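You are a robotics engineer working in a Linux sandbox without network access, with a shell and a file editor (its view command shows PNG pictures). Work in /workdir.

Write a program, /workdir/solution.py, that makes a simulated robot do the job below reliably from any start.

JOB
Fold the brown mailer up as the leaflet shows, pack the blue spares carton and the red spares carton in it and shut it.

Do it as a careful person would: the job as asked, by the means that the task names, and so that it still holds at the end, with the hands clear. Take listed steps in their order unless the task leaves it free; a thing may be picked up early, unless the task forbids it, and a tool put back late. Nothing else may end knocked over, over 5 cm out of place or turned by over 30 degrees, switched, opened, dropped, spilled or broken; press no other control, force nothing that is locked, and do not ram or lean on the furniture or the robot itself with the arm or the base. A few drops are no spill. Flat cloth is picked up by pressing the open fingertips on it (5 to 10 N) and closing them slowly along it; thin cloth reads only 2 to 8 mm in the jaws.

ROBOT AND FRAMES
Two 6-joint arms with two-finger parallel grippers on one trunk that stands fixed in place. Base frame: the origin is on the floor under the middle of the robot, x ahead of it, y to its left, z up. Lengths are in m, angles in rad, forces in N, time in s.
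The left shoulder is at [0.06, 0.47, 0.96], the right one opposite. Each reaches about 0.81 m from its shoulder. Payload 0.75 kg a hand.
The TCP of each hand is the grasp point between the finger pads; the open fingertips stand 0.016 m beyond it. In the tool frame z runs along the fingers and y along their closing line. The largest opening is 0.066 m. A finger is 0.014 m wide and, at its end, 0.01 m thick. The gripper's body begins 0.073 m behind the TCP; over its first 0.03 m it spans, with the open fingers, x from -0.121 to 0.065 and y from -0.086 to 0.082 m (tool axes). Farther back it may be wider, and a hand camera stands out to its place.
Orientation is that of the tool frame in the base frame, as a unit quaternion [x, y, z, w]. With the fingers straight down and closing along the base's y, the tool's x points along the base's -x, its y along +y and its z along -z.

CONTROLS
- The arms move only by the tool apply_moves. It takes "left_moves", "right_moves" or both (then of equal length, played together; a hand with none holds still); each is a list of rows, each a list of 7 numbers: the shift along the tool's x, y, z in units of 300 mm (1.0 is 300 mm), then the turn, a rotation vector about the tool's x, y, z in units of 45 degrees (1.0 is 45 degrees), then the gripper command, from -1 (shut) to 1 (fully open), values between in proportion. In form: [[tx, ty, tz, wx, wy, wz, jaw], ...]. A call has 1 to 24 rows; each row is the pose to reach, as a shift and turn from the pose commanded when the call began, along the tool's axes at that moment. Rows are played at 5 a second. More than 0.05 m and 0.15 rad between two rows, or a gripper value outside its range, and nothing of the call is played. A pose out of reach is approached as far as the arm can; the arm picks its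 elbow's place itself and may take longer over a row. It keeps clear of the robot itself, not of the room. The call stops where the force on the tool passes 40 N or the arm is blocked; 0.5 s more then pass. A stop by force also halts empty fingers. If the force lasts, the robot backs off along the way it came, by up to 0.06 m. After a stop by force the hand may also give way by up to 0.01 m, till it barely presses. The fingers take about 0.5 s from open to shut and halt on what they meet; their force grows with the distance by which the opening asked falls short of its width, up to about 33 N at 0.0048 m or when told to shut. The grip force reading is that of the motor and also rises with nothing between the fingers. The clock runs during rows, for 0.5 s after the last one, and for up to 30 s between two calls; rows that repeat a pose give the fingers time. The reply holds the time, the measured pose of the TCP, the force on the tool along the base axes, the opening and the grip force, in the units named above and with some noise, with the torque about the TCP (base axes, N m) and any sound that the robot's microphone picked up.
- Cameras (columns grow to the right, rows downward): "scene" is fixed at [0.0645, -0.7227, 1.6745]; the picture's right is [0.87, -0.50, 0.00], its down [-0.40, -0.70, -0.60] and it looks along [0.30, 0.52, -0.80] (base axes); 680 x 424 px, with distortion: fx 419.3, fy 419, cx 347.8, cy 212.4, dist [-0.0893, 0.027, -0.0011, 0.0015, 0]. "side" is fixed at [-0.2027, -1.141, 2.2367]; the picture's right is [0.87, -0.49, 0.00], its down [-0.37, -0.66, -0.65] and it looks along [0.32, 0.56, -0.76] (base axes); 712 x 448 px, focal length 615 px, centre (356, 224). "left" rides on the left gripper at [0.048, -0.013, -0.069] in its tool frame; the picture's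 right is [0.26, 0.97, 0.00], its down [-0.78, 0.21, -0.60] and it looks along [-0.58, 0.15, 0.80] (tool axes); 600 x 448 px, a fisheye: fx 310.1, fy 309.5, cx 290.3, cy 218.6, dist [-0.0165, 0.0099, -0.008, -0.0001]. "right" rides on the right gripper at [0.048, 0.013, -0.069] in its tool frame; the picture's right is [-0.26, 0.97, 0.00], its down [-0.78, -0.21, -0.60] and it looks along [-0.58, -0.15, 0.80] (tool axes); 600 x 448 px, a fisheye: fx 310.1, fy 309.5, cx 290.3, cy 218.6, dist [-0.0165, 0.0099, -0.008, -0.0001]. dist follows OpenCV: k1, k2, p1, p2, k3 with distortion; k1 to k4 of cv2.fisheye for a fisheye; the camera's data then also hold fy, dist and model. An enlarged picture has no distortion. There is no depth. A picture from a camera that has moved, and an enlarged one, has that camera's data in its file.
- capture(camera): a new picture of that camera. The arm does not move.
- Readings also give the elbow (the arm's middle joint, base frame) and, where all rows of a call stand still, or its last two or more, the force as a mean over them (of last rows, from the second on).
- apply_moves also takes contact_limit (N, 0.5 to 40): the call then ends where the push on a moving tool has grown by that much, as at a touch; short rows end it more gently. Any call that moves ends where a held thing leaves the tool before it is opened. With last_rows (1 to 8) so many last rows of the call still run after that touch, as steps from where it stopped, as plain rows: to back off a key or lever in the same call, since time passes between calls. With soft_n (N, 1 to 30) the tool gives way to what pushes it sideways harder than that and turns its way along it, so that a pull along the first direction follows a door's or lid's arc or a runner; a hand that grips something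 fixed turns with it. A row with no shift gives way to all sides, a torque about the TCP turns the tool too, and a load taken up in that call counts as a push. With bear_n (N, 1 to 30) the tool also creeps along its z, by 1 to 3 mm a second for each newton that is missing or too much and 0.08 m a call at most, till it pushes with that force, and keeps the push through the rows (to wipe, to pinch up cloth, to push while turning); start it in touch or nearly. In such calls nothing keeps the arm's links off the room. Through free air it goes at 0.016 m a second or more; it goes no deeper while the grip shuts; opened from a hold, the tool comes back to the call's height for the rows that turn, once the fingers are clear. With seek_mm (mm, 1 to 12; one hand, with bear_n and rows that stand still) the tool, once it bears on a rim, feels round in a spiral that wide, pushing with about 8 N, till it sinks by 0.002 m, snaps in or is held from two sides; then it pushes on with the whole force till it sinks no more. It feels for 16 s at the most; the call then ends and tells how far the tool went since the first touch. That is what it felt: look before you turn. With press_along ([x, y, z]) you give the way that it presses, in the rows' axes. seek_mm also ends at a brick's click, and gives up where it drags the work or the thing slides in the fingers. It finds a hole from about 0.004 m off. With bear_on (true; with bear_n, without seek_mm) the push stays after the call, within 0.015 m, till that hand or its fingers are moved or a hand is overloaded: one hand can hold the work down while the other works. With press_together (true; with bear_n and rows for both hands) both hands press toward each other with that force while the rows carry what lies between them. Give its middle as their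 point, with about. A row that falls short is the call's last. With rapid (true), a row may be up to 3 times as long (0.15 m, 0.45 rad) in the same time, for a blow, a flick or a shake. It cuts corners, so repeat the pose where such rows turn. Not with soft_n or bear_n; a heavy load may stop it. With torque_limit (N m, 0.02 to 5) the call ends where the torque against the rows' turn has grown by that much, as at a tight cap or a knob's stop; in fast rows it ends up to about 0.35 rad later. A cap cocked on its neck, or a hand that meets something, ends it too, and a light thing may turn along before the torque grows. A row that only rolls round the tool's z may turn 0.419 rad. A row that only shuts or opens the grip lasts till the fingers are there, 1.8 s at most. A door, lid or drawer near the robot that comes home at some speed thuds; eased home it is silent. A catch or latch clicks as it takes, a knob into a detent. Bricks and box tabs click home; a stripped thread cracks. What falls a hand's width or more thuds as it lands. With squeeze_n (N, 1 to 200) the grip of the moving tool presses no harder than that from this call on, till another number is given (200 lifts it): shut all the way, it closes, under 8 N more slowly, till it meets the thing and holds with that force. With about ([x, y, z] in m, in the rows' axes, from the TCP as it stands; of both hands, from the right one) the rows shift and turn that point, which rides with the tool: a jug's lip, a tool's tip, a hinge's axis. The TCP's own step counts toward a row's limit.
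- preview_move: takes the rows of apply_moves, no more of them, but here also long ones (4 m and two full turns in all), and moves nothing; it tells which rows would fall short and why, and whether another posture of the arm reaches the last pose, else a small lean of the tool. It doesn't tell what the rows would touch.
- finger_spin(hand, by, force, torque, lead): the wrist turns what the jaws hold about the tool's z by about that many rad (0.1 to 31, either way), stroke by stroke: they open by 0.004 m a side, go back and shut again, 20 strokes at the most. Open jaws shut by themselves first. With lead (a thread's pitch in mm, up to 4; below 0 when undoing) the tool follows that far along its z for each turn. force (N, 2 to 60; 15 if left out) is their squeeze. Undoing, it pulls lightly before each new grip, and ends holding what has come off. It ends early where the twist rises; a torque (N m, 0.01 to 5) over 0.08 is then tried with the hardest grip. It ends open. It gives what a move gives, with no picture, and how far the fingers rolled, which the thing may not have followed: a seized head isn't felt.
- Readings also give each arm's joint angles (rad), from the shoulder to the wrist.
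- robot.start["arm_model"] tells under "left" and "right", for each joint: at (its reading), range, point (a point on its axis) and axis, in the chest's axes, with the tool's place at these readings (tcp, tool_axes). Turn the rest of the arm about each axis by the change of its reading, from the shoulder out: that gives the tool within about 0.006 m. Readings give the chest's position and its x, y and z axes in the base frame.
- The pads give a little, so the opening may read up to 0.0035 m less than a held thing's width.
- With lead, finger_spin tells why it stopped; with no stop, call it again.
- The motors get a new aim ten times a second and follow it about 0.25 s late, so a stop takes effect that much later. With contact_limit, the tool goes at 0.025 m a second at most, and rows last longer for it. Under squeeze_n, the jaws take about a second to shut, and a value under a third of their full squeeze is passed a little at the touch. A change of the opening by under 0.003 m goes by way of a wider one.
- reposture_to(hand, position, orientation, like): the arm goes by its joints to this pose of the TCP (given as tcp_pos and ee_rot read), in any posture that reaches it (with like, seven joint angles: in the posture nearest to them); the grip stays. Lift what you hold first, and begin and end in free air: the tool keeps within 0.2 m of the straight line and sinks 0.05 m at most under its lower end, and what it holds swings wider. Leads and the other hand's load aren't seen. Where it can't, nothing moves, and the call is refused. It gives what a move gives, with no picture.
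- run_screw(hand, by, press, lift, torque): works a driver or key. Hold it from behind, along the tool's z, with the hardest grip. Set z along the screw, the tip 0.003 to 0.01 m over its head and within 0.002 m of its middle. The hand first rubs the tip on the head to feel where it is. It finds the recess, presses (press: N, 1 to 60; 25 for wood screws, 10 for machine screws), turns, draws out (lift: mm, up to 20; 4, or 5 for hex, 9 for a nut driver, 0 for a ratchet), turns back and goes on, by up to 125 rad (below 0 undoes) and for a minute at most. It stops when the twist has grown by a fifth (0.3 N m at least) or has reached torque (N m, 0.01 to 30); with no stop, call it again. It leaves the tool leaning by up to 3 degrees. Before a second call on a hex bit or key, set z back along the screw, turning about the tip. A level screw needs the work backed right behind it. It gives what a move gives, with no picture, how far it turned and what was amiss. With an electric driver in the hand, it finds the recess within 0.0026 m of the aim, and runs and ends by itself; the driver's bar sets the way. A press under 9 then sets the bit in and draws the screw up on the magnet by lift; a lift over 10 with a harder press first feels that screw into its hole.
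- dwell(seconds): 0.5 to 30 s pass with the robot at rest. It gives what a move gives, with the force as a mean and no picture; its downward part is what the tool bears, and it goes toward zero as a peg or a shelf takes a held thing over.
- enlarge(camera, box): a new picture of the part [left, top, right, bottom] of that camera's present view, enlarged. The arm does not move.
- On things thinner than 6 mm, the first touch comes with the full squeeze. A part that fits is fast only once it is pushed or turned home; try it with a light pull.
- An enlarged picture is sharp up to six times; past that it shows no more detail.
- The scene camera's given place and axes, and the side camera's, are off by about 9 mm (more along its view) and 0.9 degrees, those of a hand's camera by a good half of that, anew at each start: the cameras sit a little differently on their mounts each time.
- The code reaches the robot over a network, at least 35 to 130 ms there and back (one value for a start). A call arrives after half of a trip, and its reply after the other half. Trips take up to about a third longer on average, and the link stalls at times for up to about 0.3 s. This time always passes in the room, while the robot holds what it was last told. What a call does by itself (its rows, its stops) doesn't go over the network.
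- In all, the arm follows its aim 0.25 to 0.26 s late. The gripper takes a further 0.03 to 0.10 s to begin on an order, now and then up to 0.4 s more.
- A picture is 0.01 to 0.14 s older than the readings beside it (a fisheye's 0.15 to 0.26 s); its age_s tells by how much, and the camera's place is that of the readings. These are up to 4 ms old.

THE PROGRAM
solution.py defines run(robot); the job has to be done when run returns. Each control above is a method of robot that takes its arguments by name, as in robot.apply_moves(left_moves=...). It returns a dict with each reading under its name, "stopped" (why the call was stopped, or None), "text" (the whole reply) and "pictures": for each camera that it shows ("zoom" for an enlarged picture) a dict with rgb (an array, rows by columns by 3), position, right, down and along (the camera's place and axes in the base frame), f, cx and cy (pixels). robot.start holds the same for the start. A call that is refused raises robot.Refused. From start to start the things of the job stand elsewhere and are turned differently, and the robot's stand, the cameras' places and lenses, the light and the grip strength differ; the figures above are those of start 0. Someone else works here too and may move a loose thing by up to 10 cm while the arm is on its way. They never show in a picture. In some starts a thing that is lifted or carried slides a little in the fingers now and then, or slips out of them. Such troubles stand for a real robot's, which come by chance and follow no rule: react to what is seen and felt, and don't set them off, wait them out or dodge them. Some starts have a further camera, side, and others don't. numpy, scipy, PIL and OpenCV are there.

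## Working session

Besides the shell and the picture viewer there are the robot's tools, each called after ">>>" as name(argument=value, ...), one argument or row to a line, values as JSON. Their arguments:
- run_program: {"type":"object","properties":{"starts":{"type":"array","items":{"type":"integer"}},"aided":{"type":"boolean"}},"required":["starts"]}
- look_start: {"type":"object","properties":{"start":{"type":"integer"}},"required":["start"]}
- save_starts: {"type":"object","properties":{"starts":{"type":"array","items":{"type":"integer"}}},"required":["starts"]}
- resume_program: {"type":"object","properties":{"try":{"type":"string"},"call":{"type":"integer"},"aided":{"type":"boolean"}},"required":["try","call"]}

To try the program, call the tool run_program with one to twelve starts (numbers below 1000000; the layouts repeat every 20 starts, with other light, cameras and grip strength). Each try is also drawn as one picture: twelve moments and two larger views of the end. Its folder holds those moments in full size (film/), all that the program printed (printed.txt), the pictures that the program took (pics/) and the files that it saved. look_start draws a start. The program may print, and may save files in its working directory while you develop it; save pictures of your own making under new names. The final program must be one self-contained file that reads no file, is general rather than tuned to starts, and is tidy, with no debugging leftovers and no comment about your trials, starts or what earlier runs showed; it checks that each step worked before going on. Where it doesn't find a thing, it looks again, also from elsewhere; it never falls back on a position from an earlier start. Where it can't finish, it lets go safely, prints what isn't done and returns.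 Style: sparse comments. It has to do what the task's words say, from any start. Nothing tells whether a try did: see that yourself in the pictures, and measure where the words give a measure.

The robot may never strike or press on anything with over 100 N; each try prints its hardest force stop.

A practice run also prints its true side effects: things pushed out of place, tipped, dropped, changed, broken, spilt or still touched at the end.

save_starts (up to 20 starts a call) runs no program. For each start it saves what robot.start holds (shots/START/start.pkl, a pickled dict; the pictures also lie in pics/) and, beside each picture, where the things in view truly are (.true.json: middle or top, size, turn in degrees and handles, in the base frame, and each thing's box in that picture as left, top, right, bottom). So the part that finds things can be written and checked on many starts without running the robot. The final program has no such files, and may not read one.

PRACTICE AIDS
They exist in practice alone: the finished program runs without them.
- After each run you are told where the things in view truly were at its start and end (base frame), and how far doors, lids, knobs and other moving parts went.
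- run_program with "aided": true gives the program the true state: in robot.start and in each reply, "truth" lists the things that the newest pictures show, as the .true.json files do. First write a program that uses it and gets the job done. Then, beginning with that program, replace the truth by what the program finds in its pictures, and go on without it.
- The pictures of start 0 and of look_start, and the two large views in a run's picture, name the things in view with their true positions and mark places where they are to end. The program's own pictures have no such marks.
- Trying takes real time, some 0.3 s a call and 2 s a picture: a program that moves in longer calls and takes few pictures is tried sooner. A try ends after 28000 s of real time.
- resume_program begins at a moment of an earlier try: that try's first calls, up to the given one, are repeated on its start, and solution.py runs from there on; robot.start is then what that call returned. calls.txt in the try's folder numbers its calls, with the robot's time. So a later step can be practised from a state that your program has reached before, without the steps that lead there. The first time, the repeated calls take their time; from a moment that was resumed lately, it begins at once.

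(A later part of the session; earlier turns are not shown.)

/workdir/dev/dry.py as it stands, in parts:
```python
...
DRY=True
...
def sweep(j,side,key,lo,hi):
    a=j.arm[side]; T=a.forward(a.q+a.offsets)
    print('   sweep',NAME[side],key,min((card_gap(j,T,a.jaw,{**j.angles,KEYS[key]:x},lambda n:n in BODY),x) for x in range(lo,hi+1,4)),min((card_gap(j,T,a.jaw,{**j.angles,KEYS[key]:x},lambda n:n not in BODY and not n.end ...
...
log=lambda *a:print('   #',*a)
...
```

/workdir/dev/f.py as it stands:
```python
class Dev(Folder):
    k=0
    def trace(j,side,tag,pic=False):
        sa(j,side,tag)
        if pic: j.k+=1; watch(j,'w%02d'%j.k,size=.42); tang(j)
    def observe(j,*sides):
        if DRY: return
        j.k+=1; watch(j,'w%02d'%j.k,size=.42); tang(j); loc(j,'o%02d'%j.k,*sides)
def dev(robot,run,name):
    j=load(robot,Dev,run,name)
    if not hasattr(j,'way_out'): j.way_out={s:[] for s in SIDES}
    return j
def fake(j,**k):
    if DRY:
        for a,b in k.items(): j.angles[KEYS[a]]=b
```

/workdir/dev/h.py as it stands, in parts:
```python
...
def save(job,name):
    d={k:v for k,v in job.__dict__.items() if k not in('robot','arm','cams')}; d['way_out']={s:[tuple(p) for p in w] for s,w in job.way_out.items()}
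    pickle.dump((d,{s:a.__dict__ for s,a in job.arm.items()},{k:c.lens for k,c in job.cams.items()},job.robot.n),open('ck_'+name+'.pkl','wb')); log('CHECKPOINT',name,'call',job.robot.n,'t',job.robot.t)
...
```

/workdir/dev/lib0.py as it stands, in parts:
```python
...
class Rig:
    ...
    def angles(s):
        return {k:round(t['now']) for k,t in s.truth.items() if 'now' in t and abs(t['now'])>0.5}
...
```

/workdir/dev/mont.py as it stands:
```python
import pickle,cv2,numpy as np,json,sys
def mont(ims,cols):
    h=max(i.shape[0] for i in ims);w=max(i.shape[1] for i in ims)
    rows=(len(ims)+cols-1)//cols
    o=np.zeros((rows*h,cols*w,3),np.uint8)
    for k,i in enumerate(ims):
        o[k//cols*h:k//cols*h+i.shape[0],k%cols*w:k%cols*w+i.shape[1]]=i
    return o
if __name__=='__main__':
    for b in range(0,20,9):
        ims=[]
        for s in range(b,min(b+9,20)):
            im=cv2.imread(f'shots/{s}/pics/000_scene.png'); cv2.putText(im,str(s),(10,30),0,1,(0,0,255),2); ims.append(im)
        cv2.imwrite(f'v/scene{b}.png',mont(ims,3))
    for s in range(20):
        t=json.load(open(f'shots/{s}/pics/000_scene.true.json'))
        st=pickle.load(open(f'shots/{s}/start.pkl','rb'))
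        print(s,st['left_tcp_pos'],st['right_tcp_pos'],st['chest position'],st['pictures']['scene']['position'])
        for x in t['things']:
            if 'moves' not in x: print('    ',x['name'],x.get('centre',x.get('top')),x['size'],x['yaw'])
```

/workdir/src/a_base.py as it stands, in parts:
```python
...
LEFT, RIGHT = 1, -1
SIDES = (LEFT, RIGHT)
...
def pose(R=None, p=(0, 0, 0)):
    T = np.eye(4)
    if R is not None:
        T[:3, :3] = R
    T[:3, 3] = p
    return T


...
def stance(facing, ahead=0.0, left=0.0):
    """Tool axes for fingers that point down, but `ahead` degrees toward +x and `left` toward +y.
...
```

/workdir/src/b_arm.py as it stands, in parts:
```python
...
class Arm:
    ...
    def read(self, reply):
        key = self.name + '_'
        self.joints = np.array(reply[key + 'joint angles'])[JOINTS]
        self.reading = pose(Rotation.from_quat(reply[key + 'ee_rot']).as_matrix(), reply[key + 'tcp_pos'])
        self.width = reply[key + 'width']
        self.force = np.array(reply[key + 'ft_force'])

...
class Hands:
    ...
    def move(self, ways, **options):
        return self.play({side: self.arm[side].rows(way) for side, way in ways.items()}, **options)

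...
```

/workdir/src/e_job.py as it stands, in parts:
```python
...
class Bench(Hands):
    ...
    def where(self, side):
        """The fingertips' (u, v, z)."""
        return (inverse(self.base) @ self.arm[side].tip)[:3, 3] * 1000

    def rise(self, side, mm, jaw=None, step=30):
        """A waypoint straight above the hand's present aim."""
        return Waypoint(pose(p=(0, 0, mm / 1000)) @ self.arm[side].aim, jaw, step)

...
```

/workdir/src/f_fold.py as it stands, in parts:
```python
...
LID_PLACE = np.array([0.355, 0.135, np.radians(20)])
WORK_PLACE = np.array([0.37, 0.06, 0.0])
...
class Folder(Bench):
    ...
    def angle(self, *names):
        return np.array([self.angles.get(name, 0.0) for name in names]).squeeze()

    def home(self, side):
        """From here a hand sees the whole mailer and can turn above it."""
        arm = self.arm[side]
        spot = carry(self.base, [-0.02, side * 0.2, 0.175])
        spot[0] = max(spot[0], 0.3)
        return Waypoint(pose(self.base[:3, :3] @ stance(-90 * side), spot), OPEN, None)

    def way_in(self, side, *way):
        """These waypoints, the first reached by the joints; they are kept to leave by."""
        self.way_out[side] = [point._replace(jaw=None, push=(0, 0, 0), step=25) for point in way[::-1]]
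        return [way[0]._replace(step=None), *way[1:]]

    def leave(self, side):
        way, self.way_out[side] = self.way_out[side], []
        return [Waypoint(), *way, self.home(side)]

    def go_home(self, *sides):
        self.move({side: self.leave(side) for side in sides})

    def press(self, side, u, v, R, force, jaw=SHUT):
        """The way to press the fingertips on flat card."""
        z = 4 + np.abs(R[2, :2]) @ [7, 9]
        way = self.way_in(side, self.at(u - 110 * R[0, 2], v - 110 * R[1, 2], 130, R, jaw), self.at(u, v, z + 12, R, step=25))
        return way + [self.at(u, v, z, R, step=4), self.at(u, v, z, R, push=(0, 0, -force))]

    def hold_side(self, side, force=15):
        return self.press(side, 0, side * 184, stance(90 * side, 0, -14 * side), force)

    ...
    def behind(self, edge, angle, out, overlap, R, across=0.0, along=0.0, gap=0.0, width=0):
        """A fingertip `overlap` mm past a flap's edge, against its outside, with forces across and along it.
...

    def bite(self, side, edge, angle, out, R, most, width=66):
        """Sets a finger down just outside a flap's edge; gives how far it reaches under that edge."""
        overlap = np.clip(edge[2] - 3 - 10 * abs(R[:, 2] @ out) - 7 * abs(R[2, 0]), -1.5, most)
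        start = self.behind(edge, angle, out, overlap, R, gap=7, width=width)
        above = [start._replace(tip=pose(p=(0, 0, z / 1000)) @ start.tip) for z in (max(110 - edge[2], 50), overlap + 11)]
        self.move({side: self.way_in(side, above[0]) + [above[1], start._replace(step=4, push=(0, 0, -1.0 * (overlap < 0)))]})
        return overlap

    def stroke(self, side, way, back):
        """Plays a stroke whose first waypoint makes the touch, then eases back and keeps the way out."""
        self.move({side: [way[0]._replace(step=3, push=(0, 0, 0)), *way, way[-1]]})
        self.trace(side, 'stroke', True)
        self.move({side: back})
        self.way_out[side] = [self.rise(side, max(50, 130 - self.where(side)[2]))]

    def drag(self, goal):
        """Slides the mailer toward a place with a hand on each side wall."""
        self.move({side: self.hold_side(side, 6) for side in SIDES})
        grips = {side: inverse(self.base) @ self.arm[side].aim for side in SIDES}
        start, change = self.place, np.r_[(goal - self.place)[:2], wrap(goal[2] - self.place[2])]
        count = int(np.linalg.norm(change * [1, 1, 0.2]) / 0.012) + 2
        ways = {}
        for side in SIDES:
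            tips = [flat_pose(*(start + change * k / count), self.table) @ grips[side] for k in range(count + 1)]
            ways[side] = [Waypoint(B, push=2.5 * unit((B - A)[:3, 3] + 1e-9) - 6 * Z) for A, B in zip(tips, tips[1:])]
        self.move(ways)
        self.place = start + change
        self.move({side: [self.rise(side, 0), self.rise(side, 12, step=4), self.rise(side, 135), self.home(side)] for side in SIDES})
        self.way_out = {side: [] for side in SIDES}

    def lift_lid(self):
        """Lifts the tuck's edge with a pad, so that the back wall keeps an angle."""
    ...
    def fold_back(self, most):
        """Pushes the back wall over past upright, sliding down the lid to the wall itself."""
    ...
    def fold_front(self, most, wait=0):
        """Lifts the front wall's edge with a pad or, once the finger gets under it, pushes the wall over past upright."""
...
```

```bash
cd /workdir; cat src/d_sight.py src/e_job.py; cat dev/dry.py dev/l.sh dev/m.py dev/mk.sh dev/grip.py
```

```text
# ---------------------------------------------------------------- pictures

class Sight:
    """A picture with its camera's pose and the colour measures used on it."""

    def __init__(self, picture):
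        self.lens = picture
        self.focal = picture['f']
        axes = Rotation.from_matrix(np.column_stack([picture[k] for k in ('right', 'down', 'along')])).as_matrix()
        self.pose = self.given = pose(axes, picture['position'])
        rgb = cv2.GaussianBlur(picture['rgb'].astype(np.float32), (0, 0), 0.7)
        low, high = rgb.min(2), rgb.max(2)
        pale = (high - low < 0.22 * high) & (high > 70) & (high < 250)
        if pale.sum() > 500:
            white = np.median(rgb[pale & (low >= np.median(low[pale]))], 0)
            rgb *= white.mean() / white
        self.rgb = rgb
        self.light = rgb.mean(2)
        self.brown = rgb[..., 0] - rgb[..., 2]
        dark = ((self.light < 0.36 * np.percentile(self.light, 90)) & (self.brown < 18)).astype(np.uint8)
        self.blocked = cv2.dilate(cv2.morphologyEx(dark, cv2.MORPH_OPEN, np.ones((9, 9))), np.ones((9, 9)))

    def pixels(self, points, camera=None):
        q = carry(inverse(self.pose if camera is None else camera), points)
        lens = self.lens
        depth = np.maximum(q[..., 2], 1e-6)
        x, y = q[..., 0] / depth, q[..., 1] / depth
        if lens.get('model') == 'fisheye':
            r = np.hypot(q[..., 0], q[..., 1]) + 1e-12
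            t = np.minimum(np.arctan2(r, q[..., 2]), 1.4)
            bent = t * np.polyval([*lens['dist'][::-1], 1], t * t)
            x, y = q[..., 0] * bent / r, q[..., 1] * bent / r
        elif lens.get('dist') is not None:
            k1, k2, p1, p2, k3 = lens['dist']
            r2 = np.minimum(x * x + y * y, 2.0)
            gain = np.polyval([k3, k2, k1, 1], r2)
            x, y = x * gain + 2 * p1 * x * y + p2 * (r2 + 2 * x * x), y * gain + p1 * (r2 + 2 * y * y) + 2 * p2 * x * y
        return np.stack([lens['f'] * x + lens['cx'], lens.get('fy', lens['f']) * y + lens['cy']], -1)

    @staticmethod
    def at(image, pixels, beyond=np.nan):
        return map_coordinates(image, [pixels[..., 1], pixels[..., 0]], order=1, cval=beyond, output=np.float32)

    def kinds(self):
        """Masks of what looks like card and what looks like the bare table."""
        red, green, blue = np.moveaxis(self.rgb, 2, 0)
        tint = self.brown / (self.light + 10)
        card = (tint > 0.2) & (tint < 0.85) & (red - green < 0.62 * self.brown) & (red > green)
        table = (self.rgb.max(2) - self.rgb.min(2) < 0.14 * self.light) & (self.light > 0.45 * np.percentile(self.light, 90))
        return card.astype(np.float32), table.astype(np.float32)

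    def edges(self, poses, reach, camera=None):
        """Seeks the card's edges within `reach` pixels of where they should be."""
        camera = self.pose if camera is None else camera
        index, faces, P, out, along = PATTERN.visible_edges(poses, camera[:3, 3], self.focal)
        spot = self.pixels(P, camera)
        keep = self.at(self.blocked, spot, 1) < 0.01
        index, faces, P, out, along, spot = (a[keep] for a in (index, faces, P, out, along, spot))
        along = unit(self.pixels(P + along * 0.0005, camera) - spot + 1e-9)
        normal = along[:, ::-1] * [-1, 1]
        normal *= np.sign((normal * (self.pixels(P + out * 0.0005, camera) - spot)).sum(1))[:, None]
        steps = np.arange(-reach - 1.5, reach + 1.6, 0.5)
        line = spot[:, None] + normal[:, None] * steps[:, None]
        profile = sum(self.at(self.brown, line + along[:, None] * k) for k in (-1, 0, 1)) / 3
        fall = (profile[:, :-6] - profile[:, 6:]) / (np.abs(profile[:, :-6]) + 25)
        slope = profile[:, 1:-5] - profile[:, 5:-1]
        clear = self.at(self.blocked, line[:, 3:-3], 1) < 0.01
        slope, fall = np.nan_to_num(slope) * clear, np.nan_to_num(fall) * clear
        best = np.clip((slope * (1 - 0.4 * (steps[3:-3] / reach) ** 2)).argmax(1), 1, slope.shape[1] - 2)
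        n = np.arange(len(best))
        a, b, c = slope[n, best - 1], slope[n, best], slope[n, best + 1]
        shift = steps[best + 3] + 0.5 * np.clip(0.5 * (a - c) / np.minimum(a - 2 * b + c, -1e-6), -1, 1)
        return dict(index=index, faces=faces, found=spot + normal * shift[:, None], normal=normal,
                    shift=shift, clear=fall[n, best] > 0.22)

    def misfit(self, edges, poses, camera=None):
        spots = self.pixels(PATTERN.edge_places(poses, edges['index'], edges['faces']), camera)
        return ((spots - edges['found']) * edges['normal']).sum(1)[edges['clear']]


def refine(sights, build, spread, reaches):
    """Fits parameters, each 0 +- its spread, to the card's edges; build gives the panels' and cameras' poses."""
    x, spread = np.zeros(len(spread)), np.asarray(spread, float)
    for reach in reaches:
        poses, cameras = build(x * spread)
        edges = [s.edges(poses, reach, c) for s, c in zip(sights, cameras)]

        def misfit(y):
            poses, cameras = build(y * spread)
            return np.concatenate([s.misfit(e, poses, c) for s, e, c in zip(sights, edges, cameras)])

        r = misfit(x)
        J = np.column_stack([(misfit(x + d * 0.01) - r) * 100 for d in np.eye(len(x))])
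        step = np.zeros(len(x))
        for scale in np.geomspace(reach / 2, max(0.6, reach / 8), 5):
            weight = 0.5 / (1 + ((r + J @ step) / scale) ** 2) / max(1.0, reach / 6)
            information = J.T @ (J * weight[:, None]) + np.eye(len(x))
            step = -np.linalg.solve(information, J.T @ (weight * r) + x)
        x = x + step
    return x * spread, information / np.outer(spread, spread)


def agreement(sight, poses, camera=None):
    """How many of the edge points that should show lie on an edge, and how many should show."""
    edges = sight.edges(poses, 3, camera)
    return int((edges['clear'] & (np.abs(edges['shift']) < 1.5)).sum()), len(edges['index'])


def seek_blank(sight, table, yaws):
    """The flat blank's rough (x, y, yaw) as this picture alone has it."""
    cell = 0.004
    xs, ys = np.arange(-0.15, 1.05, cell), np.arange(-0.7, 0.8, cell)
    grid = np.stack([*np.meshgrid(xs, ys), np.full((len(ys), len(xs)), table)], -1)
    card, bare = (sight.at(mask, sight.pixels(grid), 0) for mask in sight.kinds())
    span = np.arange(-75, 76) * cell
    patch = np.stack([*np.meshgrid(span, span), np.zeros((151, 151))], -1)
    best = (-np.inf, None)
    for yaw in yaws:
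        inside = (PATTERN.panel_at(patch @ turn([0, 0, yaw])) >= 0).astype(np.float32)
        ring = cv2.dilate(inside, np.ones((11, 11))) - inside
        score = (cv2.matchTemplate(card, 0.5 * inside - 0.3 * ring, cv2.TM_CCORR)
                 + cv2.matchTemplate(bare, ring - inside, cv2.TM_CCORR))
        _, top, _, (i, j) = cv2.minMaxLoc(score)
        if top > best[0]:
            best = (top, np.array([xs[i + 75], ys[j + 75], yaw]))
    return best[1]


def camera_over_blank(sight, place, table):
    """The camera's pose in the flat blank's frame and how sure that is, or None."""
    base = flat_pose(*place, table)
    poses = PATTERN.fold(base, {})
    six, information = refine([sight], lambda six: (poses, [sight.pose @ nudge(six)]),
                              [0.02] * 3 + [0.08] * 3, (24, 20, 16, 12, 8, 5, 3, 3))
    camera = sight.pose @ nudge(six)
    good, count = agreement(sight, poses, camera)
    if good < 110 or good < 0.55 * count:
        return None
    return inverse(base) @ camera, information


# ---------------------------------------------------------------- finding the mailer, and the arms' own errors

MIDDLE = 55
TABLE_GUESS = 0.74


class Bench(Hands):
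    """Knows where the mailer is and keeps the arms calibrated against it."""

    def __init__(self, robot):
        super().__init__(robot)
        self.table = TABLE_GUESS
        self.place = None
        self.angles = {}
        self.views = []
        self.places = []

    @property
    def base(self):
        return flat_pose(*self.place, self.table)

    def at(self, u, v, z, R, jaw=None, step=30, push=(0, 0, 0)):
        """A waypoint given on the mailer."""
        return Waypoint(self.base @ pose(R, np.array([u, v, z]) / 1000), jaw, step, self.base[:3, :3] @ push)

    def where(self, side):
        """The fingertips' (u, v, z)."""
        return (inverse(self.base) @ self.arm[side].tip)[:3, 3] * 1000

    def rise(self, side, mm, jaw=None, step=30):
        """A waypoint straight above the hand's present aim."""
        return Waypoint(pose(p=(0, 0, mm / 1000)) @ self.arm[side].aim, jaw, step)

    def capture(self, camera):
        return Sight(self.robot.capture(camera=camera)['pictures'][camera])

    def see(self, side):
        arm = self.arm[side]
        sight = self.capture(arm.name)
        sight.pose = arm.corrected(sight.given, arm.joints) @ nudge(arm.mount)
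        return sight

    def stand_by(self, side, middle, height, facing=0, ahead=0, left=0, out=0.16):
        """A reachable pose on the hand's own side of a place on the table, its camera turned that way."""
        arm = self.arm[side]
        spot = np.array([np.clip(middle[0] - 0.08, 0.26, 0.36), middle[1] + side * out])
        away = spot - arm.shoulder[:2]
        spot = arm.shoulder[:2] + unit(away) * np.clip(np.linalg.norm(away), 0.3, 0.53)
        heading = np.degrees(np.arctan2(*(middle - spot)[::-1]))
        R = turn([0, 0, np.radians(heading)]) @ stance(facing, ahead, left * side)
        return pose(R, [*spot, self.table + height])

    def find_blank(self):
        sights = [Sight(picture) for picture in self.robot.start['pictures'].values()]
        for side in SIDES:
            self.jump(side, self.stand_by(side, np.array([0.42, 0.05]), 0.27, out=0.2))
        for y in (0.05, 0.25, -0.15, None):
            for sight in sorted(sights, key=lambda s: s.lens.get('model') == 'fisheye'):
                place = seek_blank(sight, self.table, np.radians(np.arange(0, 360, 6)))
                if camera_over_blank(sight, place, self.table):
                    self.place = place
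                    return
            if y is not None:
                self.move({s: [Waypoint(self.stand_by(s, np.array([0.42, y]), 0.27, out=0.2), OPEN)] for s in SIDES})
                sights = [self.see(side) for side in SIDES] + [self.capture('scene')]
        raise Failed('the flat mailer was not found')

    def note_view(self, side):
        """Takes a picture of the flat blank for the calibration."""
        arm, sight = self.arm[side], self.see(side)
        for yaws in (self.place[2] + np.radians([-8, -4, 0, 4, 8]), np.radians(np.arange(0, 360, 6))):
            place = seek_blank(sight, self.table, yaws)
            found = camera_over_blank(sight, place, self.table)
            if found:
                cover = np.linalg.inv(found[1]) * 4 + np.diag([0.0005] * 3 + [0.002] * 3) ** 2
                self.views.append(dict(side=side, joints=arm.joints, given=sight.given, seen=found[0],
                                       weight=np.linalg.inv(np.linalg.cholesky(cover)), epoch=len(self.places) - 1))
                return

    def adjust(self):
        """Fits joint offsets, camera mounts, the table's height and the blank's places to all views."""
        def unpack(x):
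            for side, part in zip(SIDES, (x[:12], x[12:24])):
                self.arm[side].offsets, self.arm[side].mount = part[:6], part[6:]
            self.table = TABLE_GUESS + x[24]
            self.places = list(x[25:].reshape(-1, 3))

        def errors():
            for view in self.views:
                arm = self.arm[view['side']]
                camera = arm.corrected(view['given'], view['joints']) @ nudge(arm.mount)
                yield view['weight'] @ between(flat_pose(*self.places[view['epoch']], self.table) @ view['seen'], camera)

        def misfit(x):
            unpack(x)
            robust = [e / (1 + e @ e / 50) ** 0.4 for e in errors()]
            return np.concatenate(robust + [(x - prior) / spread])

        spread = np.r_[([0.015, 0.015, 0.02, 0.04, 0.04, 0.04] + [0.004] * 3 + [0.007] * 3) * 2, 0.003,
                       [0.3] * (3 * len(self.places))]
        prior = np.r_[np.zeros(25), np.ravel(self.places)]
        start = np.r_[np.ravel([[self.arm[s].offsets, self.arm[s].mount] for s in SIDES]),
                      self.table - TABLE_GUESS, np.ravel(self.places)]
        unpack(least_squares(misfit, start, x_scale=np.minimum(spread, 0.03), max_nfev=25).x)
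        self.place = self.places[-1].copy()
        for arm in self.arm.values():
            arm.aim = arm.forward(arm.q + arm.offsets) @ TO_TIP
        return [np.linalg.norm(e) for e in errors()]

    def survey(self, looks):
        """Looks at the flat blank with both hands from several poses; False if the views disagree."""
        self.places.append(self.place.copy())
        first = len(self.views)
        middle = carry(self.base, [MIDDLE / 1000, 0, 0])[:2]
        for look in looks:
            self.move({side: [Waypoint(self.stand_by(side, middle, *look), OPEN), Waypoint()] for side in SIDES})
            for side in SIDES:
                self.note_view(side)
        errors = self.adjust()
        good = [view for view, e in zip(self.views, errors) if e < 10]
        counts = [sum(view['side'] == side and view['epoch'] == len(self.places) - 1 for view in good) for side in SIDES]
        self.views = good if min(counts) >= 0.7 * len(looks) else self.views[:first]
        return len(self.views) > first

    def calibrate(self):
        looks = [(0.24, 0, -10, 0), (0.16, 45, 0, -15), (0.10, 20, 20, 20), (0.17, -40, 5, 25),
                 (0.11, -25, -22, -5), (0.08, -45, 15, -25), (0.12, 40, -15, 15)]
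        for _ in range(3):
            if self.survey(looks):
                return
            sight = self.capture('scene')
            place = seek_blank(sight, self.table, np.radians(np.arange(0, 360, 6)))
            if camera_over_blank(sight, place, self.table):
                self.place = place
        raise Failed('the hand cameras could not be calibrated on the flat mailer')
"""dry run of solution.py: reach, wrist posture, clearances. usage: dry.py [x y yaw]"""
import os,sys,pickle; os.chdir('/workdir/v')
exec(open('/workdir/solution.py').read()); exec(open('/workdir/dev/grip.py').read())
DRY=True
_g=np.mgrid[-110:262:4,-218:219:4].reshape(2,-1).T/1000; _g=np.column_stack([_g,np.zeros(len(_g))]); _o=PATTERN.panel_at(_g)
CP=np.vstack([_g[_o>=0],PATTERN.points]); CO=np.r_[_o[_o>=0],PATTERN.owners]
def boxdist(P,b):
    lo=np.array(b[0::2]); hi=np.array(b[1::2]); d=np.maximum(lo-P,P-hi)
    return np.where((d<0).all(1),d.max(1),np.linalg.norm(np.maximum(d,0),axis=1))
def boxpts(b,n=5): return np.stack(np.meshgrid(*[np.linspace(b[2*k],b[2*k+1],max(2,int((b[2*k+1]-b[2*k])/12)+2)) for k in range(3)]),-1).reshape(-1,3)
def parts(jaw): return {**BODY,**fingers((jaw+1)*33)}
def nm(n): return n if isinstance(n,str) else NAME[n[1]][0]+'.'+n[0]
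def card_gap(j,T,jaw,angles=None,which=None):
    poses=PATTERN.fold(j.base,j.angles if angles is None else angles); M=poses[CO]; P=np.einsum('nij,nj->ni',M[:,:3,:3],CP)+M[:,:3,3]
    Q=carry(inverse(T),P)*1000; out=[]
    for n,b in parts(jaw).items():
        if which and not which(n): continue
        d=boxdist(Q,b); k=d.argmin(); out.append((round(d[k]-1.5),n,nm(PATTERN.names[CO[k]])))
    return min(out)
def hand_gap(Ta,ja,Tb,jb):
    P=np.vstack([boxpts(b) for b in parts(ja).values()]); Q=carry(inverse(Tb)@Ta,P/1000)*1000
    return min((round(boxdist(Q,b).min()),n) for n,b in parts(jb).items())
def play(j,rows,**o):
    n=max(len(r) for r in rows.values()); hh=(999,); rep={}
    for k in range(n):
        cur={s:(j.arm[s].trace[min(k,len(j.arm[s].trace)-1)] if s in rows and j.arm[s].trace else (j.arm[s].q,j.arm[s].jaw)) for s in SIDES}
        T={s:j.arm[s].forward(cur[s][0]+j.arm[s].offsets) for s in SIDES}
        hh=min(hh,hand_gap(T[LEFT],cur[LEFT][1],T[RIGHT],cur[RIGHT][1]))
        for s in rows:
            P=carry(T[s],np.vstack([boxpts(b) for b in BODY.values()])/1000)
            rep.setdefault(s,[]).append((cur[s][0],card_gap(j,T[s],cur[s][1],which=lambda n:n in BODY),card_gap(j,T[s],cur[s][1],which=lambda n:n not in BODY),P[:,2].min()-j.table,np.min(P[P[:,2]<.85,0],initial=.99)))
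    txt=''
    for s,r in rep.items():
        Q=np.degrees([x[0] for x in r]); a=j.arm[s]
        txt+=' | %s ->%s q3>%d q4 %d..%d q5>%d q6 %d..%d body%s fing%s z%d x%.2f'%(NAME[s][0],((inverse(j.base)@a.aim)[:3,3]*1000).round().astype(int).tolist(),Q[:,2].min(),Q[:,3].min(),Q[:,3].max(),np.abs(Q[:,4]).min(),Q[:,5].min(),Q[:,5].max(),min(x[1] for x in r),min(x[2] for x in r),min(x[3] for x in r)*1000,min(x[4] for x in r))
        a.sent=rows[s][-1][0] if rows[s][-1] else a.sent; a.joints=a.q.copy(); a.reading=a.forward(a.q); a.width=(a.jaw+1)*.033; a.trace=[]
    print('%2d hh%d'%(n,hh[0])+txt.replace("'",'').replace(', ',',')); j.reply={'stopped':None,'text':''}; return True
_rows=Arm.rows; _cmd=Arm.command
def command(a,q):
    a.trace=getattr(a,'trace',[])+[(q,a.jaw)]; return _cmd(a,q)
Arm.command=command; Arm.trace=[]; Hands.play=play; Hands.settle=lambda *a,**k:None
def jump(j,side,tip,like=None):
    a=j.arm[side]; q0=a.q; q,m=a.solve(tip,a.q if like is None else like); assert m<.002,'jump out of reach'
    for k in range(1,11): a.command(q0+(q-q0)*k/10)
    a.aim=tip; print('J',end=''); play(j,{side:[0]*10})
Hands.jump=jump
def sweep(j,side,key,lo,hi):
    a=j.arm[side]; T=a.forward(a.q+a.offsets)
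    print('   sweep',NAME[side],key,min((card_gap(j,T,a.jaw,{**j.angles,KEYS[key]:x},lambda n:n in BODY),x) for x in range(lo,hi+1,4)),min((card_gap(j,T,a.jaw,{**j.angles,KEYS[key]:x},lambda n:n not in BODY and not n.endswith('0')),x) for x in range(lo,hi+1,4)))
def _no(*a,**k): pass
watch=hand=st=sa=save=loc=snap=_no
log=lambda *a:print('   #',*a)
_load=load
def load(robot,cls,run,name):
    j=_load(robot,cls,run,name)
    if len(sys.argv)>3: j.place=np.array([float(sys.argv[1]),float(sys.argv[2]),np.radians(float(sys.argv[3]))])
    return j
class Fake:
    start=pickle.load(open('/workdir/shots/19/start.pkl','rb')); Refused=Exception
if __name__=='__main__': run(Fake())
#!/bin/bash
d=$(ls -d /workdir/runs/* | tail -1); echo $d; cat $d/log.txt | cut -c1-${1:-220}; tail -5 $d/printed.txt
import sys,glob,os; sys.path.insert(0,'/workdir/dev')
from mont import *
# usage: m.py run cols scale names...
run=sys.argv[1]
d=sorted(glob.glob('/workdir/runs/*'))[-1] if run=='-' else sorted(glob.glob('/workdir/runs/%s*'%run))[0]
cols=int(sys.argv[2]); sc=float(sys.argv[3]); ims=[]
for n in sys.argv[4:]:
    for f in sorted(glob.glob(d+'/'+n+'.png')):
        im=cv2.imread(f); im=cv2.resize(im,None,fx=sc,fy=sc,interpolation=cv2.INTER_AREA)
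        cv2.putText(im,os.path.basename(f)[:-4],(4,16),0,0.55,(0,0,255),2); ims.append(im)
cv2.imwrite('/workdir/v/m.png',mont(ims,cols)); print(d,len(ims))
#!/bin/bash
cd /workdir; cat src/[a-y]_*.py dev/h.py dev/f.py dev/$1.py > solution.py; python3 -c "import ast;ast.parse(open('solution.py').read())"; date
# boxes in tool frame (mm, TCP origin): x0,x1,y0,y1,z0,z1
BODY={'rail':(-32,32,-86,86,-100,-73),'mid':(-36,36,-35,35,-125,-73),'bigcam':(-121,-68,-24,24,-135,-88),'arm':(-70,-30,-14,14,-130,-100),'smallcam':(38,65,-22,22,-92,-66),'wrist':(-22,22,-28,28,-215,-125)}
def fingers(w):
    out={}
    for s in(1,-1):
        for k,(z0,z1,hx,t) in enumerate([(0,16,7,10),(-20,0,11,14),(-42,-20,17,21),(-73,-42,25,28)]):
            y=sorted([s*w/2,s*(w/2+t)]); out['f%d%d'%(s,k)]=(-hx,hx,*y,z0,z1)
    return out
```

```bash
cd /workdir; dev/l.sh | grep -v '^## w'; python3 dev/m.py - 5 0.4 'w*'
```

```text
/workdir/runs/035_start19
## o01 46 moved [1.1, -12.7, 0.0] [(282, 307), (309, 321)]   | box err -3 2 1.0 tilt 0
[356.1, 122.3, 20.0]
## o02 49 moved [0.7, -0.2, 0.1] [(233, 243)]   | box err -4 2 0.9 tilt 0
   stroke l [106.5, 42.5, 187.5] e [-4.4, -2.6, -1.4] w 65.5   | box err -4 2 0.9 tilt 0
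## o04 56 moved [-3.0, 2.5, 0.0] [(229, 240)]   | box err -1 -1 0.8 tilt 0
   stroke l [106.1, 44.2, 186.4] e [-5.6, -0.9, -2.3] w 65.9   | box err -1 -1 0.8 tilt 0
## o06 63 moved [-0.6, -0.1, -0.0] [(228, 240)]   | box err -0 -1 0.8 tilt 0
   stroke l [107.7, 43.8, 187.1] e [-3.7, -1.4, -1.9] w 65.9   | box err -0 -1 0.8 tilt 0
## o08 70 moved [-0.4, 0.2, 0.0] [(230, 242)]   | box err 0 -1 0.8 tilt 0
CHECKPOINT lift call 71 t 140.7
## o09 75 moved [3.8, -1.9, 0.0] [(224, 235)]   | box err -4 2 0.8 tilt 0
CHECKPOINT held call 75 t 150.1
   stroke r [-41.8, -68.7, 51.6] e [15.9, -16.6, -3.1] w 44.3   | box err -4 2 0.8 tilt 0
## o11 84 moved [-1.0, -1.3, 0.2] [(217, 232)]   | box err -2 4 0.6 tilt 0
   stroke r [-41.4, -68.6, 52.6] e [16.2, -16.5, -2.1] w 44.9   | box err -2 4 0.6 tilt 0
## o13 93 moved [0.9, 1.2, 0.1] [(224, 235)]   | box err -3 2 0.5 tilt 0
   stroke r [-41.9, -68.4, 51.7] e [15.7, -16.3, -2.7] w 44.9   | box err -3 1 0.5 tilt 0
## o15 102 moved [-0.1, -1.1, 0.1] [(220, 234)]   | box err -3 2 0.4 tilt 0
CHECKPOINT front0 call 102 t 220.6
   stroke r [-42.0, -68.4, 52.5] e [15.7, -16.3, -2.2] w 44.4   | box err -3 2 0.4 tilt 0
## o17 111 moved [-0.4, -0.3, -0.1] [(220, 233)]   | box err -3 3 0.5 tilt 0
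   stroke r [-40.0, -69.3, 51.2] e [17.6, -17.2, -3.5] w 44.5   | box err -3 3 0.5 tilt 0
## o19 126 moved [-0.0, 0.1, 0.1] [(220, 233)]   | box err -3 3 0.3 tilt 0
## o20 130 moved [0.5, 0.9, -0.7] [(296, 314)]   | box err -3 2 1.1 tilt 0
CHECKPOINT front call 130 t 305.8
    return self.play({side: self.arm[side].rows(way) for side, way in ways.items()}, **options)
                            ~~~~~~~~~~~~~~~~~~~^^^^^
  File "solution.py", line 229, in rows
    raise Failed('a pose is out of reach of the %s arm' % self.name)
<run_path>.Failed: a pose is out of reach of the left arm
/workdir/runs/035_start19 20
```

View /workdir/v/m.png

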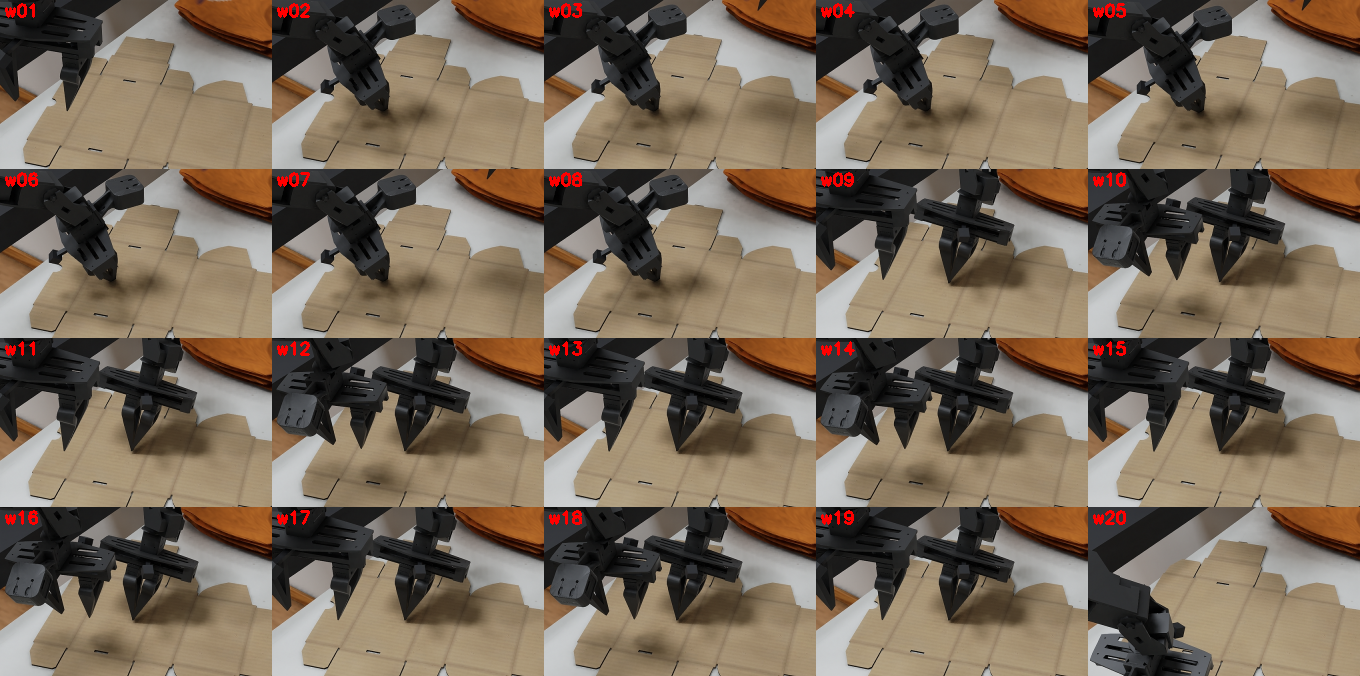

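```bash
cd /workdir; for f in x1 x3 x4; do echo "--- $f"; cat dev/$f.py; done; cat runs/034*/log.txt | cut -c1-200; ls runs/034*; 
```

```text
--- x1
def cal(j):
    for s in SIDES:
        a=j.arm[s]; log(a.name,'dq',np.degrees(a.offsets).round(2).tolist(),'mount',a.mount[:3]*1000,np.degrees(a.mount[3:]),'sag',np.degrees(a.sag).round(2).tolist(),'fr',np.degrees(a.friction).round(2).tolist())
    log('table',j.table*1000,'errs',np.array(j.adjust()),tstr(j))
def run(robot):
    j=begin(robot,Bench); t=_time.time()
    j.find_blank(); j.calibrate(); cal(j); log('real',_time.time()-t)
    j.move({RIGHT:[(j.stand_by(RIGHT,np.array([.4,.1]),.2,out=.3),None,30)]})
    j.drag([(0.345,0.11,0)]); watch(j,'a')
    log(j.survey([(0.2,0,0,0),(0.1,-30,-15,0),(0.1,30,15,0)])); cal(j)
    save(j,'flat')
--- x3
def run(robot):
    j=dev(robot,'028','held')
    def F(j):
        if DRY: return 0
        j.k+=1; watch(j,'w%02d'%j.k,(-90,-50,10),.15); tang(j); return j.robot.truth['F']['now'] if 'F' in j.robot.truth else None
    R=stance(-90,4,3)
    def P(a,ac=0,al=0,gap=0,dz=0,step=30):
        e,_=links(np.array([-51.5,-55,1.5]),-U,[57.5],[a]); way=lambda a:-cosd(a)*U+sind(a)*Z
        c=e+1.5*way(a-90)+[-gap,0,0.7+dz]
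        yy=R[:,1]*np.sign(R[0,1])
        return j.at(*(c+33*yy),R,OPEN,step,ac*way(a+90)-al*way(a))
    j.move({RIGHT:j.way_in(RIGHT,P(0,gap=7,dz=120))})
    for al in (2.5,4,6):
        j.move({RIGHT:[P(0,gap=7,dz=12),P(0,gap=7,step=4)._replace(push=(0,0,-1)),P(0,step=3),P(0,0,al)]}); st(j,RIGHT); F(j)
        j.move({RIGHT:[P(a,min(a/15,1)*2.4,al) for a in np.r_[3:46:5]]})
        log('try',al,F(j),j.where(RIGHT))
        j.move({RIGHT:[P(38),P(30),P(30,gap=20),P(0,gap=20,dz=45)]}); r=F(j); log('rest',r)
        if r and r>4: break
--- x4
def run(robot):
    j=load(robot,Bench,'019','held')
    a=j.arm[LEFT]; data=[]; rng=np.random.default_rng(0)
    def rec():
        r=j.reply; qc,_=Arm.solve(a,a.sent@TO_TIP,a.q); 
        data.append((a.sent,a.reading,a.joints,np.array(r['left_ft_force']),np.array(r['left_ft_torque']),r['stopped']))
    for (u,v,R) in ((285,45,stance(-90,3,-3)),(20,40,stance(0,0,-25)),(-40,150,stance(-40,-10,0))):
        j.move({LEFT:[j.at(u,v,100,R,SHUT)]}); rec()
        j.move({LEFT:[j.at(u,v,12,R,step=20),j.at(u,v,-4,R,step=4),(None,None,4),(None,None,4)]}); rec()
        for k in range(9):
            d=rng.uniform(-7,7,2); Rk=turn(rng.normal(size=3)*.015)@R
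            j.move({LEFT:[j.at(u+d[0],v+d[1],rng.uniform(-8,0),Rk,step=8),(None,None,4),(None,None,4)]}); rec()
        j.move({LEFT:[j.rise(LEFT,15,step=5),j.rise(LEFT,100)]}); rec()
    pickle.dump((a.__dict__,data),open('stiff.pkl','wb'))
    r tip [-74.8, -56.6, 3.7] err [1.3, -1.5, 0.7] F [-14.9, -11.5, 3.8] w 65.9 q [65, 55, 60, 0, 60, 137]
## w06 71 B=22 Lid=10  | box err -2 2 0.8 tilt 0
## w07 73 B=22 Lid=10  | box err -2 2 0.8 tilt 0
try 2.5 1.3 [-50.0, -65.5, 46.1]
## w08 75 B=22 Lid=10  | box err -2 2 0.8 tilt 0
rest 1.3
    r tip [-74.4, -56.8, 3.6] err [1.7, -1.8, 0.6] F [-14.2, -9.1, 1.7] w 65.9 q [65, 55, 60, 0, 60, 136]
## w09 77 B=22 Lid=10  | box err -2 2 0.8 tilt 0
## w10 79 B=22 F=29 Lid=10  | box err -1 2 0.8 tilt 3
try 4 29.1 [-65.0, -58.7, 38.0]
## w11 81 B=22 F=10 Lid=10  | box err -1 2 0.8 tilt 0
rest 9.9
calls.txt
film
film.png
log.txt
pics
printed.txt
solution.py
w06.png
w07.png
w08.png
w09.png
w10.png
w11.png
```

```bash
cd /workdir; python3 - <<'E'
import re
s=open('src/f_fold.py').read()
a=s.index('    def bite('); b=s.index('    def drag(')
s=s[:a]+'''    def bite(self, side, edge, angle, out, R, most, width=66):
        """Sets a finger down just outside a flap's edge, on the table if that is low; gives how far it reaches under it."""
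        overlap = min(edge[2] - 1.5 - 10 * abs(R[:, 2] @ out) - 7 * abs(R[2, 0]), most)
        start = self.behind(edge, angle, out, overlap, R, gap=7, width=width)
        above = [start._replace(tip=pose(p=(0, 0, z / 1000)) @ start.tip) for z in (max(110 - edge[2], 50), overlap + 11)]
        down = [start._replace(push=(0, 0, -2.0))] * 2 * (overlap < 5)
        self.move({side: self.way_in(side, above[0]) + [above[1], start._replace(step=4)] + down})
        return overlap

    def stroke(self, side, way, back):
        """Plays a stroke whose first waypoint makes the touch, then eases back and keeps the way out."""
        down = self.arm[side].push
        touch = way[0]._replace(push=way[0].push + down)
        self.move({side: [way[0]._replace(step=3, push=down), touch, touch]})
        self.trace(side, 'touch')
        self.move({side: [*way, way[-1]]})
        self.trace(side, 'stroke', True)
        self.move({side: back})
        self.way_out[side] = [self.rise(side, max(50, 130 - self.where(side)[2]))]

'''+s[b:]
open('src/f_fold.py','w').write(s)
E
cat > dev/x2.py <<'E'
def run(robot):
    j=dev(robot,'013','flat')
    j.move({s:[j.home(s)] for s in SIDES})
    j.drag(LID_PLACE); j.observe(*SIDES); log(j.place*[1000,1000,57.3])
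    j.move({RIGHT:j.press(RIGHT,-5,-5,stance(43,18,17),20)}); j.observe(LEFT); save(j,'hold0')
    for k in range(3):
        j.lift_lid(); j.go_home(LEFT); fake(j,B=14,Lid=7); j.observe(LEFT)
        if j.angle('back')>9: break
    j.go_home(RIGHT); save(j,'lift')
    j.move({LEFT:j.press(LEFT,30,-5,stance(90,-8,-22),25)}); j.observe(RIGHT); save(j,'held'); sweep(j,LEFT,'F',0,142)
    for k in range(3):
        j.fold_front(146); j.go_home(RIGHT); fake(j,F=(26,76)[k%2]); j.observe(RIGHT)
        if j.angle('front')>60: break
    else: return
    save(j,'front0')
    for wait in (0,25)[:2-DRY]:
        j.fold_front(146,wait*(not DRY)); j.go_home(RIGHT); j.observe(RIGHT)
    j.move({RIGHT:j.hold_side(RIGHT),LEFT:j.leave(LEFT)}); j.observe(LEFT); save(j,'front'); sweep(j,RIGHT,'B',0,142)
    if j.angle('back')<9: return
    j.fold_back(146); j.go_home(LEFT,RIGHT); j.angles['back']=70; j.observe(*SIDES); save(j,'back')
    j.drag(WORK_PLACE); j.observe(*SIDES); save(j,'work')
E
dev/mk.sh x2; python3 dev/dry.py | cut -c1-170 | tail -5
```

```text
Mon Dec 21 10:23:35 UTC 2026
37 hh149 | l ->[0,184,6] q3>116 q4 0..24 q5>17 q6 -24..135 body(84,mid,l.inner) fing(1,f-10,l.inner) z78 x0.19 | r ->[0,-184,6] q3>74 q4 0..17 q5>49 q6 -57..102 body(84,m
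 8 hh280 | l ->[21,250,6] q3>135 q4 24..35 q5>16 q6 99..122 body(85,mid,l.inner) fing(1,f-10,l.inner) z78 x0.19 | r ->[20,-118,6] q3>66 q4 15..17 q5>50 q6 101..109 body(8
37 hh146 | l ->[10,189,175] q3>124 q4 0..35 q5>16 q6 -41..125 body(84,mid,l.inner) fing(1,f-10,l.inner) z79 x0.19 | r ->[-20,-200,175] q3>54 q4 0..15 q5>56 q6 -58..114 bo
   # [355.         135.          20.00147323]
20 hh42 | r ->[-5,-5,7] q3>47 q4 0..0 q5>45 q6 -50..3 body(51,smallcam,front) fing(1,f-10,base) z54 x0.24Traceback (most recent call last):
  File "/workdir/dev/dry.py", line 60, in <module>
    if __name__=='__main__': run(Fake())
                             ~~~^^^^^^^^
  File "<string>", line 989, in run
  File "<string>", line 796, in lift_lid
  File "<string>", line 762, in bite
TypeError: can't multiply sequence by non-int of type 'numpy.bool'
```

>>> resume_program(
  try="013_start19",
  call=37,
  aided=true,
)

```text
start 19: the program crashed; ended at 87 s after 12 calls; force stops 0; side effects: mailer is still touched; picture: runs/036_start19/film.png
truly, at the start (base frame, m): brown mailer middle [0.351, 0.015, 0.741], turned -65.0 degrees; blue spares carton middle [0.625, -0.107, 0.748], turned 157.0 degrees; brown mailer inside top [0.354, 0.017, 0.743], turned -65.0 degrees; red spares carton middle [0.524, -0.144, 0.748], turned -38.0 degrees; brown mailer right inner wall middle [0.429, -0.154, 0.741], turned to -0.0 degrees (shut 90.0, open 0.0); brown mailer right wall top middle [0.416, -0.126, 0.741], turned to -0.0 degrees (shut 90.0, open 0.0); brown mailer right outer wall middle [0.402, -0.096, 0.741], turned to -0.0 degrees (shut 90.0, open 0.0); brown mailer right front ear middle [0.326, -0.12, 0.741], turned to -0.0 degrees (shut 90.0,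 open 0.0); fifth rib middle [0.459, -0.373, 0.762], turned 0.0 degrees; third rib middle [0.491, -0.369, 0.762], turned 0.0 degrees; brown mailer left outer wall middle [0.3, 0.126, 0.741], turned to -0.0 degrees (shut 90.0, open 0.0); brown mailer right back ear middle [0.47, -0.054, 0.741], turned to 0.0 degrees (shut 90.0, open 0.0); brown mailer left wall top middle [0.286, 0.156, 0.741], turned to -0.0 degrees (shut 90.0, open 0.0); brown mailer left back ear middle [0.376, 0.15, 0.741], turned to 0.0 degrees (shut 90.0, open 0.0); brown mailer left inner wall middle [0.273, 0.184, 0.741], turned to -0.0 degrees (shut 90.0, open 0.0); seventh rib middle [0.523, -0.377, 0.762], turned 0.0 degrees
truly, at the end (base frame, m): brown mailer middle [0.353, 0.123, 0.741], turned -69.0 degrees; blue spares carton middle [0.625, -0.107, 0.748], turned 157.0 degrees; brown mailer inside top [0.357, 0.125, 0.743], turned -69.0 degrees; red spares carton middle [0.524, -0.144, 0.748], turned -38.0 degrees; brown mailer front wall middle [0.278, 0.095, 0.742], turned to 0.2 degrees (shut 90.0, open 0.0); brown mailer back wall middle [0.429, 0.152, 0.741], turned to 0.0 degrees (shut 90.0, open 0.0); brown mailer right outer wall middle [0.396, 0.009, 0.742], turned to 0.3 degrees (shut 90.0, open 0.0); brown mailer right front ear middle [0.318, -0.01, 0.742], turned to 0.0 degrees (shut 90.0, open 0.0); brown mailer left outer wall middle [0.31, 0.238, 0.742], turned to 0.0 degrees (shut 90.0, open 0.0); brown mailer right back ear middle [0.467, 0.046, 0.742], turned to 0.0 degrees (shut 90.0, open 0.0); brown mailer left front ear middle [0.24, 0.201, 0.742], turned to 0.0 degrees (shut 90.0, open 0.0); brown mailer right wall top middle [0.407, -0.022, 0.742], turned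 to -0.2 degrees (shut 90.0, open 0.0); brown mailer left back ear middle [0.388, 0.256, 0.742], turned to 0.1 degrees (shut 90.0, open 0.0); brown mailer left wall top middle [0.299, 0.268, 0.742], turned to 0.0 degrees (shut 90.0, open 0.0); brown mailer lid middle [0.502, 0.179, 0.742], turned to 0.0 degrees (shut 90.0, open 0.0); brown mailer right inner wall middle [0.418, -0.051, 0.742], turned to 0.2 degrees (shut 90.0, open 0.0)
truly, parts that move: brown mailer right inner wall turns from 90 (shut) to 0 (open) degrees: -0 at the start, -0 to 0.2 on the way, 0.2 at the end; brown mailer right wall top turns from 90 (shut) to 0 (open) degrees: -0 at the start, -0.2 to -0 on the way, -0.2 at the end; brown mailer right outer wall turns from 90 (shut) to 0 (open) degrees: -0 at the start, -0 to 0.3 on the way, 0.3 at the end; brown mailer right front ear turns from 90 (shut) to 0 (open) degrees: -0 at the start, -0 to -0 on the way, 0 at the end; brown mailer left outer wall turns from 90 (shut) to 0 (open) degrees: -0 at the start, -0 to -0 on the way, 0 at the end; brown mailer right back ear turns from 90 (shut) to 0 (open) degrees: 0 at the start, 0 to 0 on the way, 0 at the end; brown mailer left wall top turns from 90 (shut) to 0 (open) degrees: -0 at the start, -0 to -0 on the way, 0 at the end; brown mailer left back ear turns from 90 (shut) to 0 (open) degrees: 0 at the start, 0 to 0.1 on the way, 0.1 at the end
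Traceback (most recent call last):
  File "solution.py", line 989, in run
    j.lift_lid(); j.go_home(LEFT); fake(j,B=14,Lid=7); j.observe(LEFT)
    ~~~~~~~~~~^^
  File "solution.py", line 796, in lift_lid
    overlap = self.bite(LEFT, edge(0)[0] + 45 * V, edge(0)[1], U, R, 20)
  File "solution.py", line 762, in bite
    down = [start._replace(push=(0, 0, -2.0))] * 2 * (overlap < 5)
           ~~~~~~~~~~~~~~~~~~~~~~~~~~~~~~~~~~~~~~~~^~~~~~~~~~~~~~~
TypeError: can't multiply sequence by non-int of type 'numpy.bool'
```

```bash
cd /workdir; dev/l.sh | grep -v '^## w'; python3 dev/m.py - 5 0.4 'w*'
```

```text
/workdir/runs/036_start19
## o01 46 moved [1.5, -13.9, -0.1] [(275, 307), (306, 318)]   | box err -4 2 1.1 tilt 0
[356.5, 121.1, 20.0]
## o02 49 moved [0.7, 0.2, 0.1] [(232, 241)]   | box err -4 2 1.0 tilt 0
CHECKPOINT hold0 call 49 t 86.9
    overlap = self.bite(LEFT, edge(0)[0] + 45 * V, edge(0)[1], U, R, 20)
  File "solution.py", line 762, in bite
    down = [start._replace(push=(0, 0, -2.0))] * 2 * (overlap < 5)
           ~~~~~~~~~~~~~~~~~~~~~~~~~~~~~~~~~~~~~~~~^~~~~~~~~~~~~~~
TypeError: can't multiply sequence by non-int of type 'numpy.bool'
/workdir/runs/036_start19 2
```

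View /workdir/v/m.png

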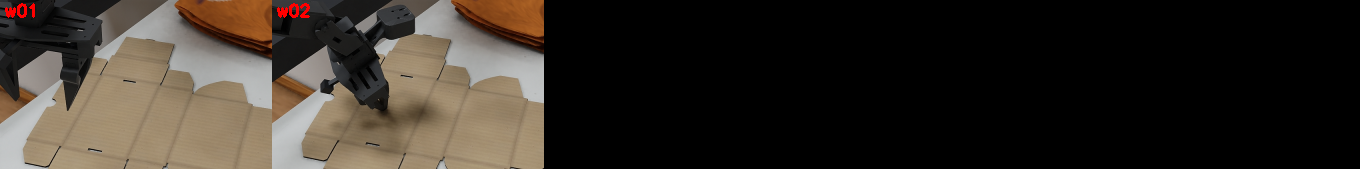

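```bash
cd /workdir; sed -i 's/down = \[start._replace(push=(0, 0, -2.0))\] \* 2 \* (overlap < 5)/down = [start._replace(push=(0, 0, -2.0))] * (2 if overlap < 5 else 0)/' src/f_fold.py
python3 - <<'E'
s=open('/workdir/dev/x2.py').read().split('\n')
s[1:5]=["    j=dev(robot,'036','hold0')"]
open('/workdir/dev/x2.py','w').write('\n'.join(s))
E
dev/mk.sh x2; python3 dev/dry.py | cut -c1-170 | tail -3
```

```text
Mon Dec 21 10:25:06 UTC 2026
37 hh149 | l ->[0,184,6] q3>123 q4 0..33 q5>16 q6 -33..122 body(40,rail,l.wing) fing(1,f-10,l.inner) z79 x0.19 | r ->[0,-184,6] q3>59 q4 0..15 q5>54 q6 -52..109 body(41,r
10 hh280 | l ->[54,111,6] q3>119 q4 24..32 q5>17 q6 94..104 body(-17,mid,l.wing) fing(-11,f-13,l.wing) z78 x0.20 | r ->[-72,-235,6] q3>72 q4 16..17 q5>34 q6 108..122 body
37 hh154 | l ->[-20,200,175] q3>109 q4 0..24 q5>32 q6 -58..106 body(41,rail,l.wing) fing(1,f-10,l.inner) z78 x0.28 | r ->[-20,-200,175] q3>89 q4 0..17 q5>34 q6 -39..129 b
```

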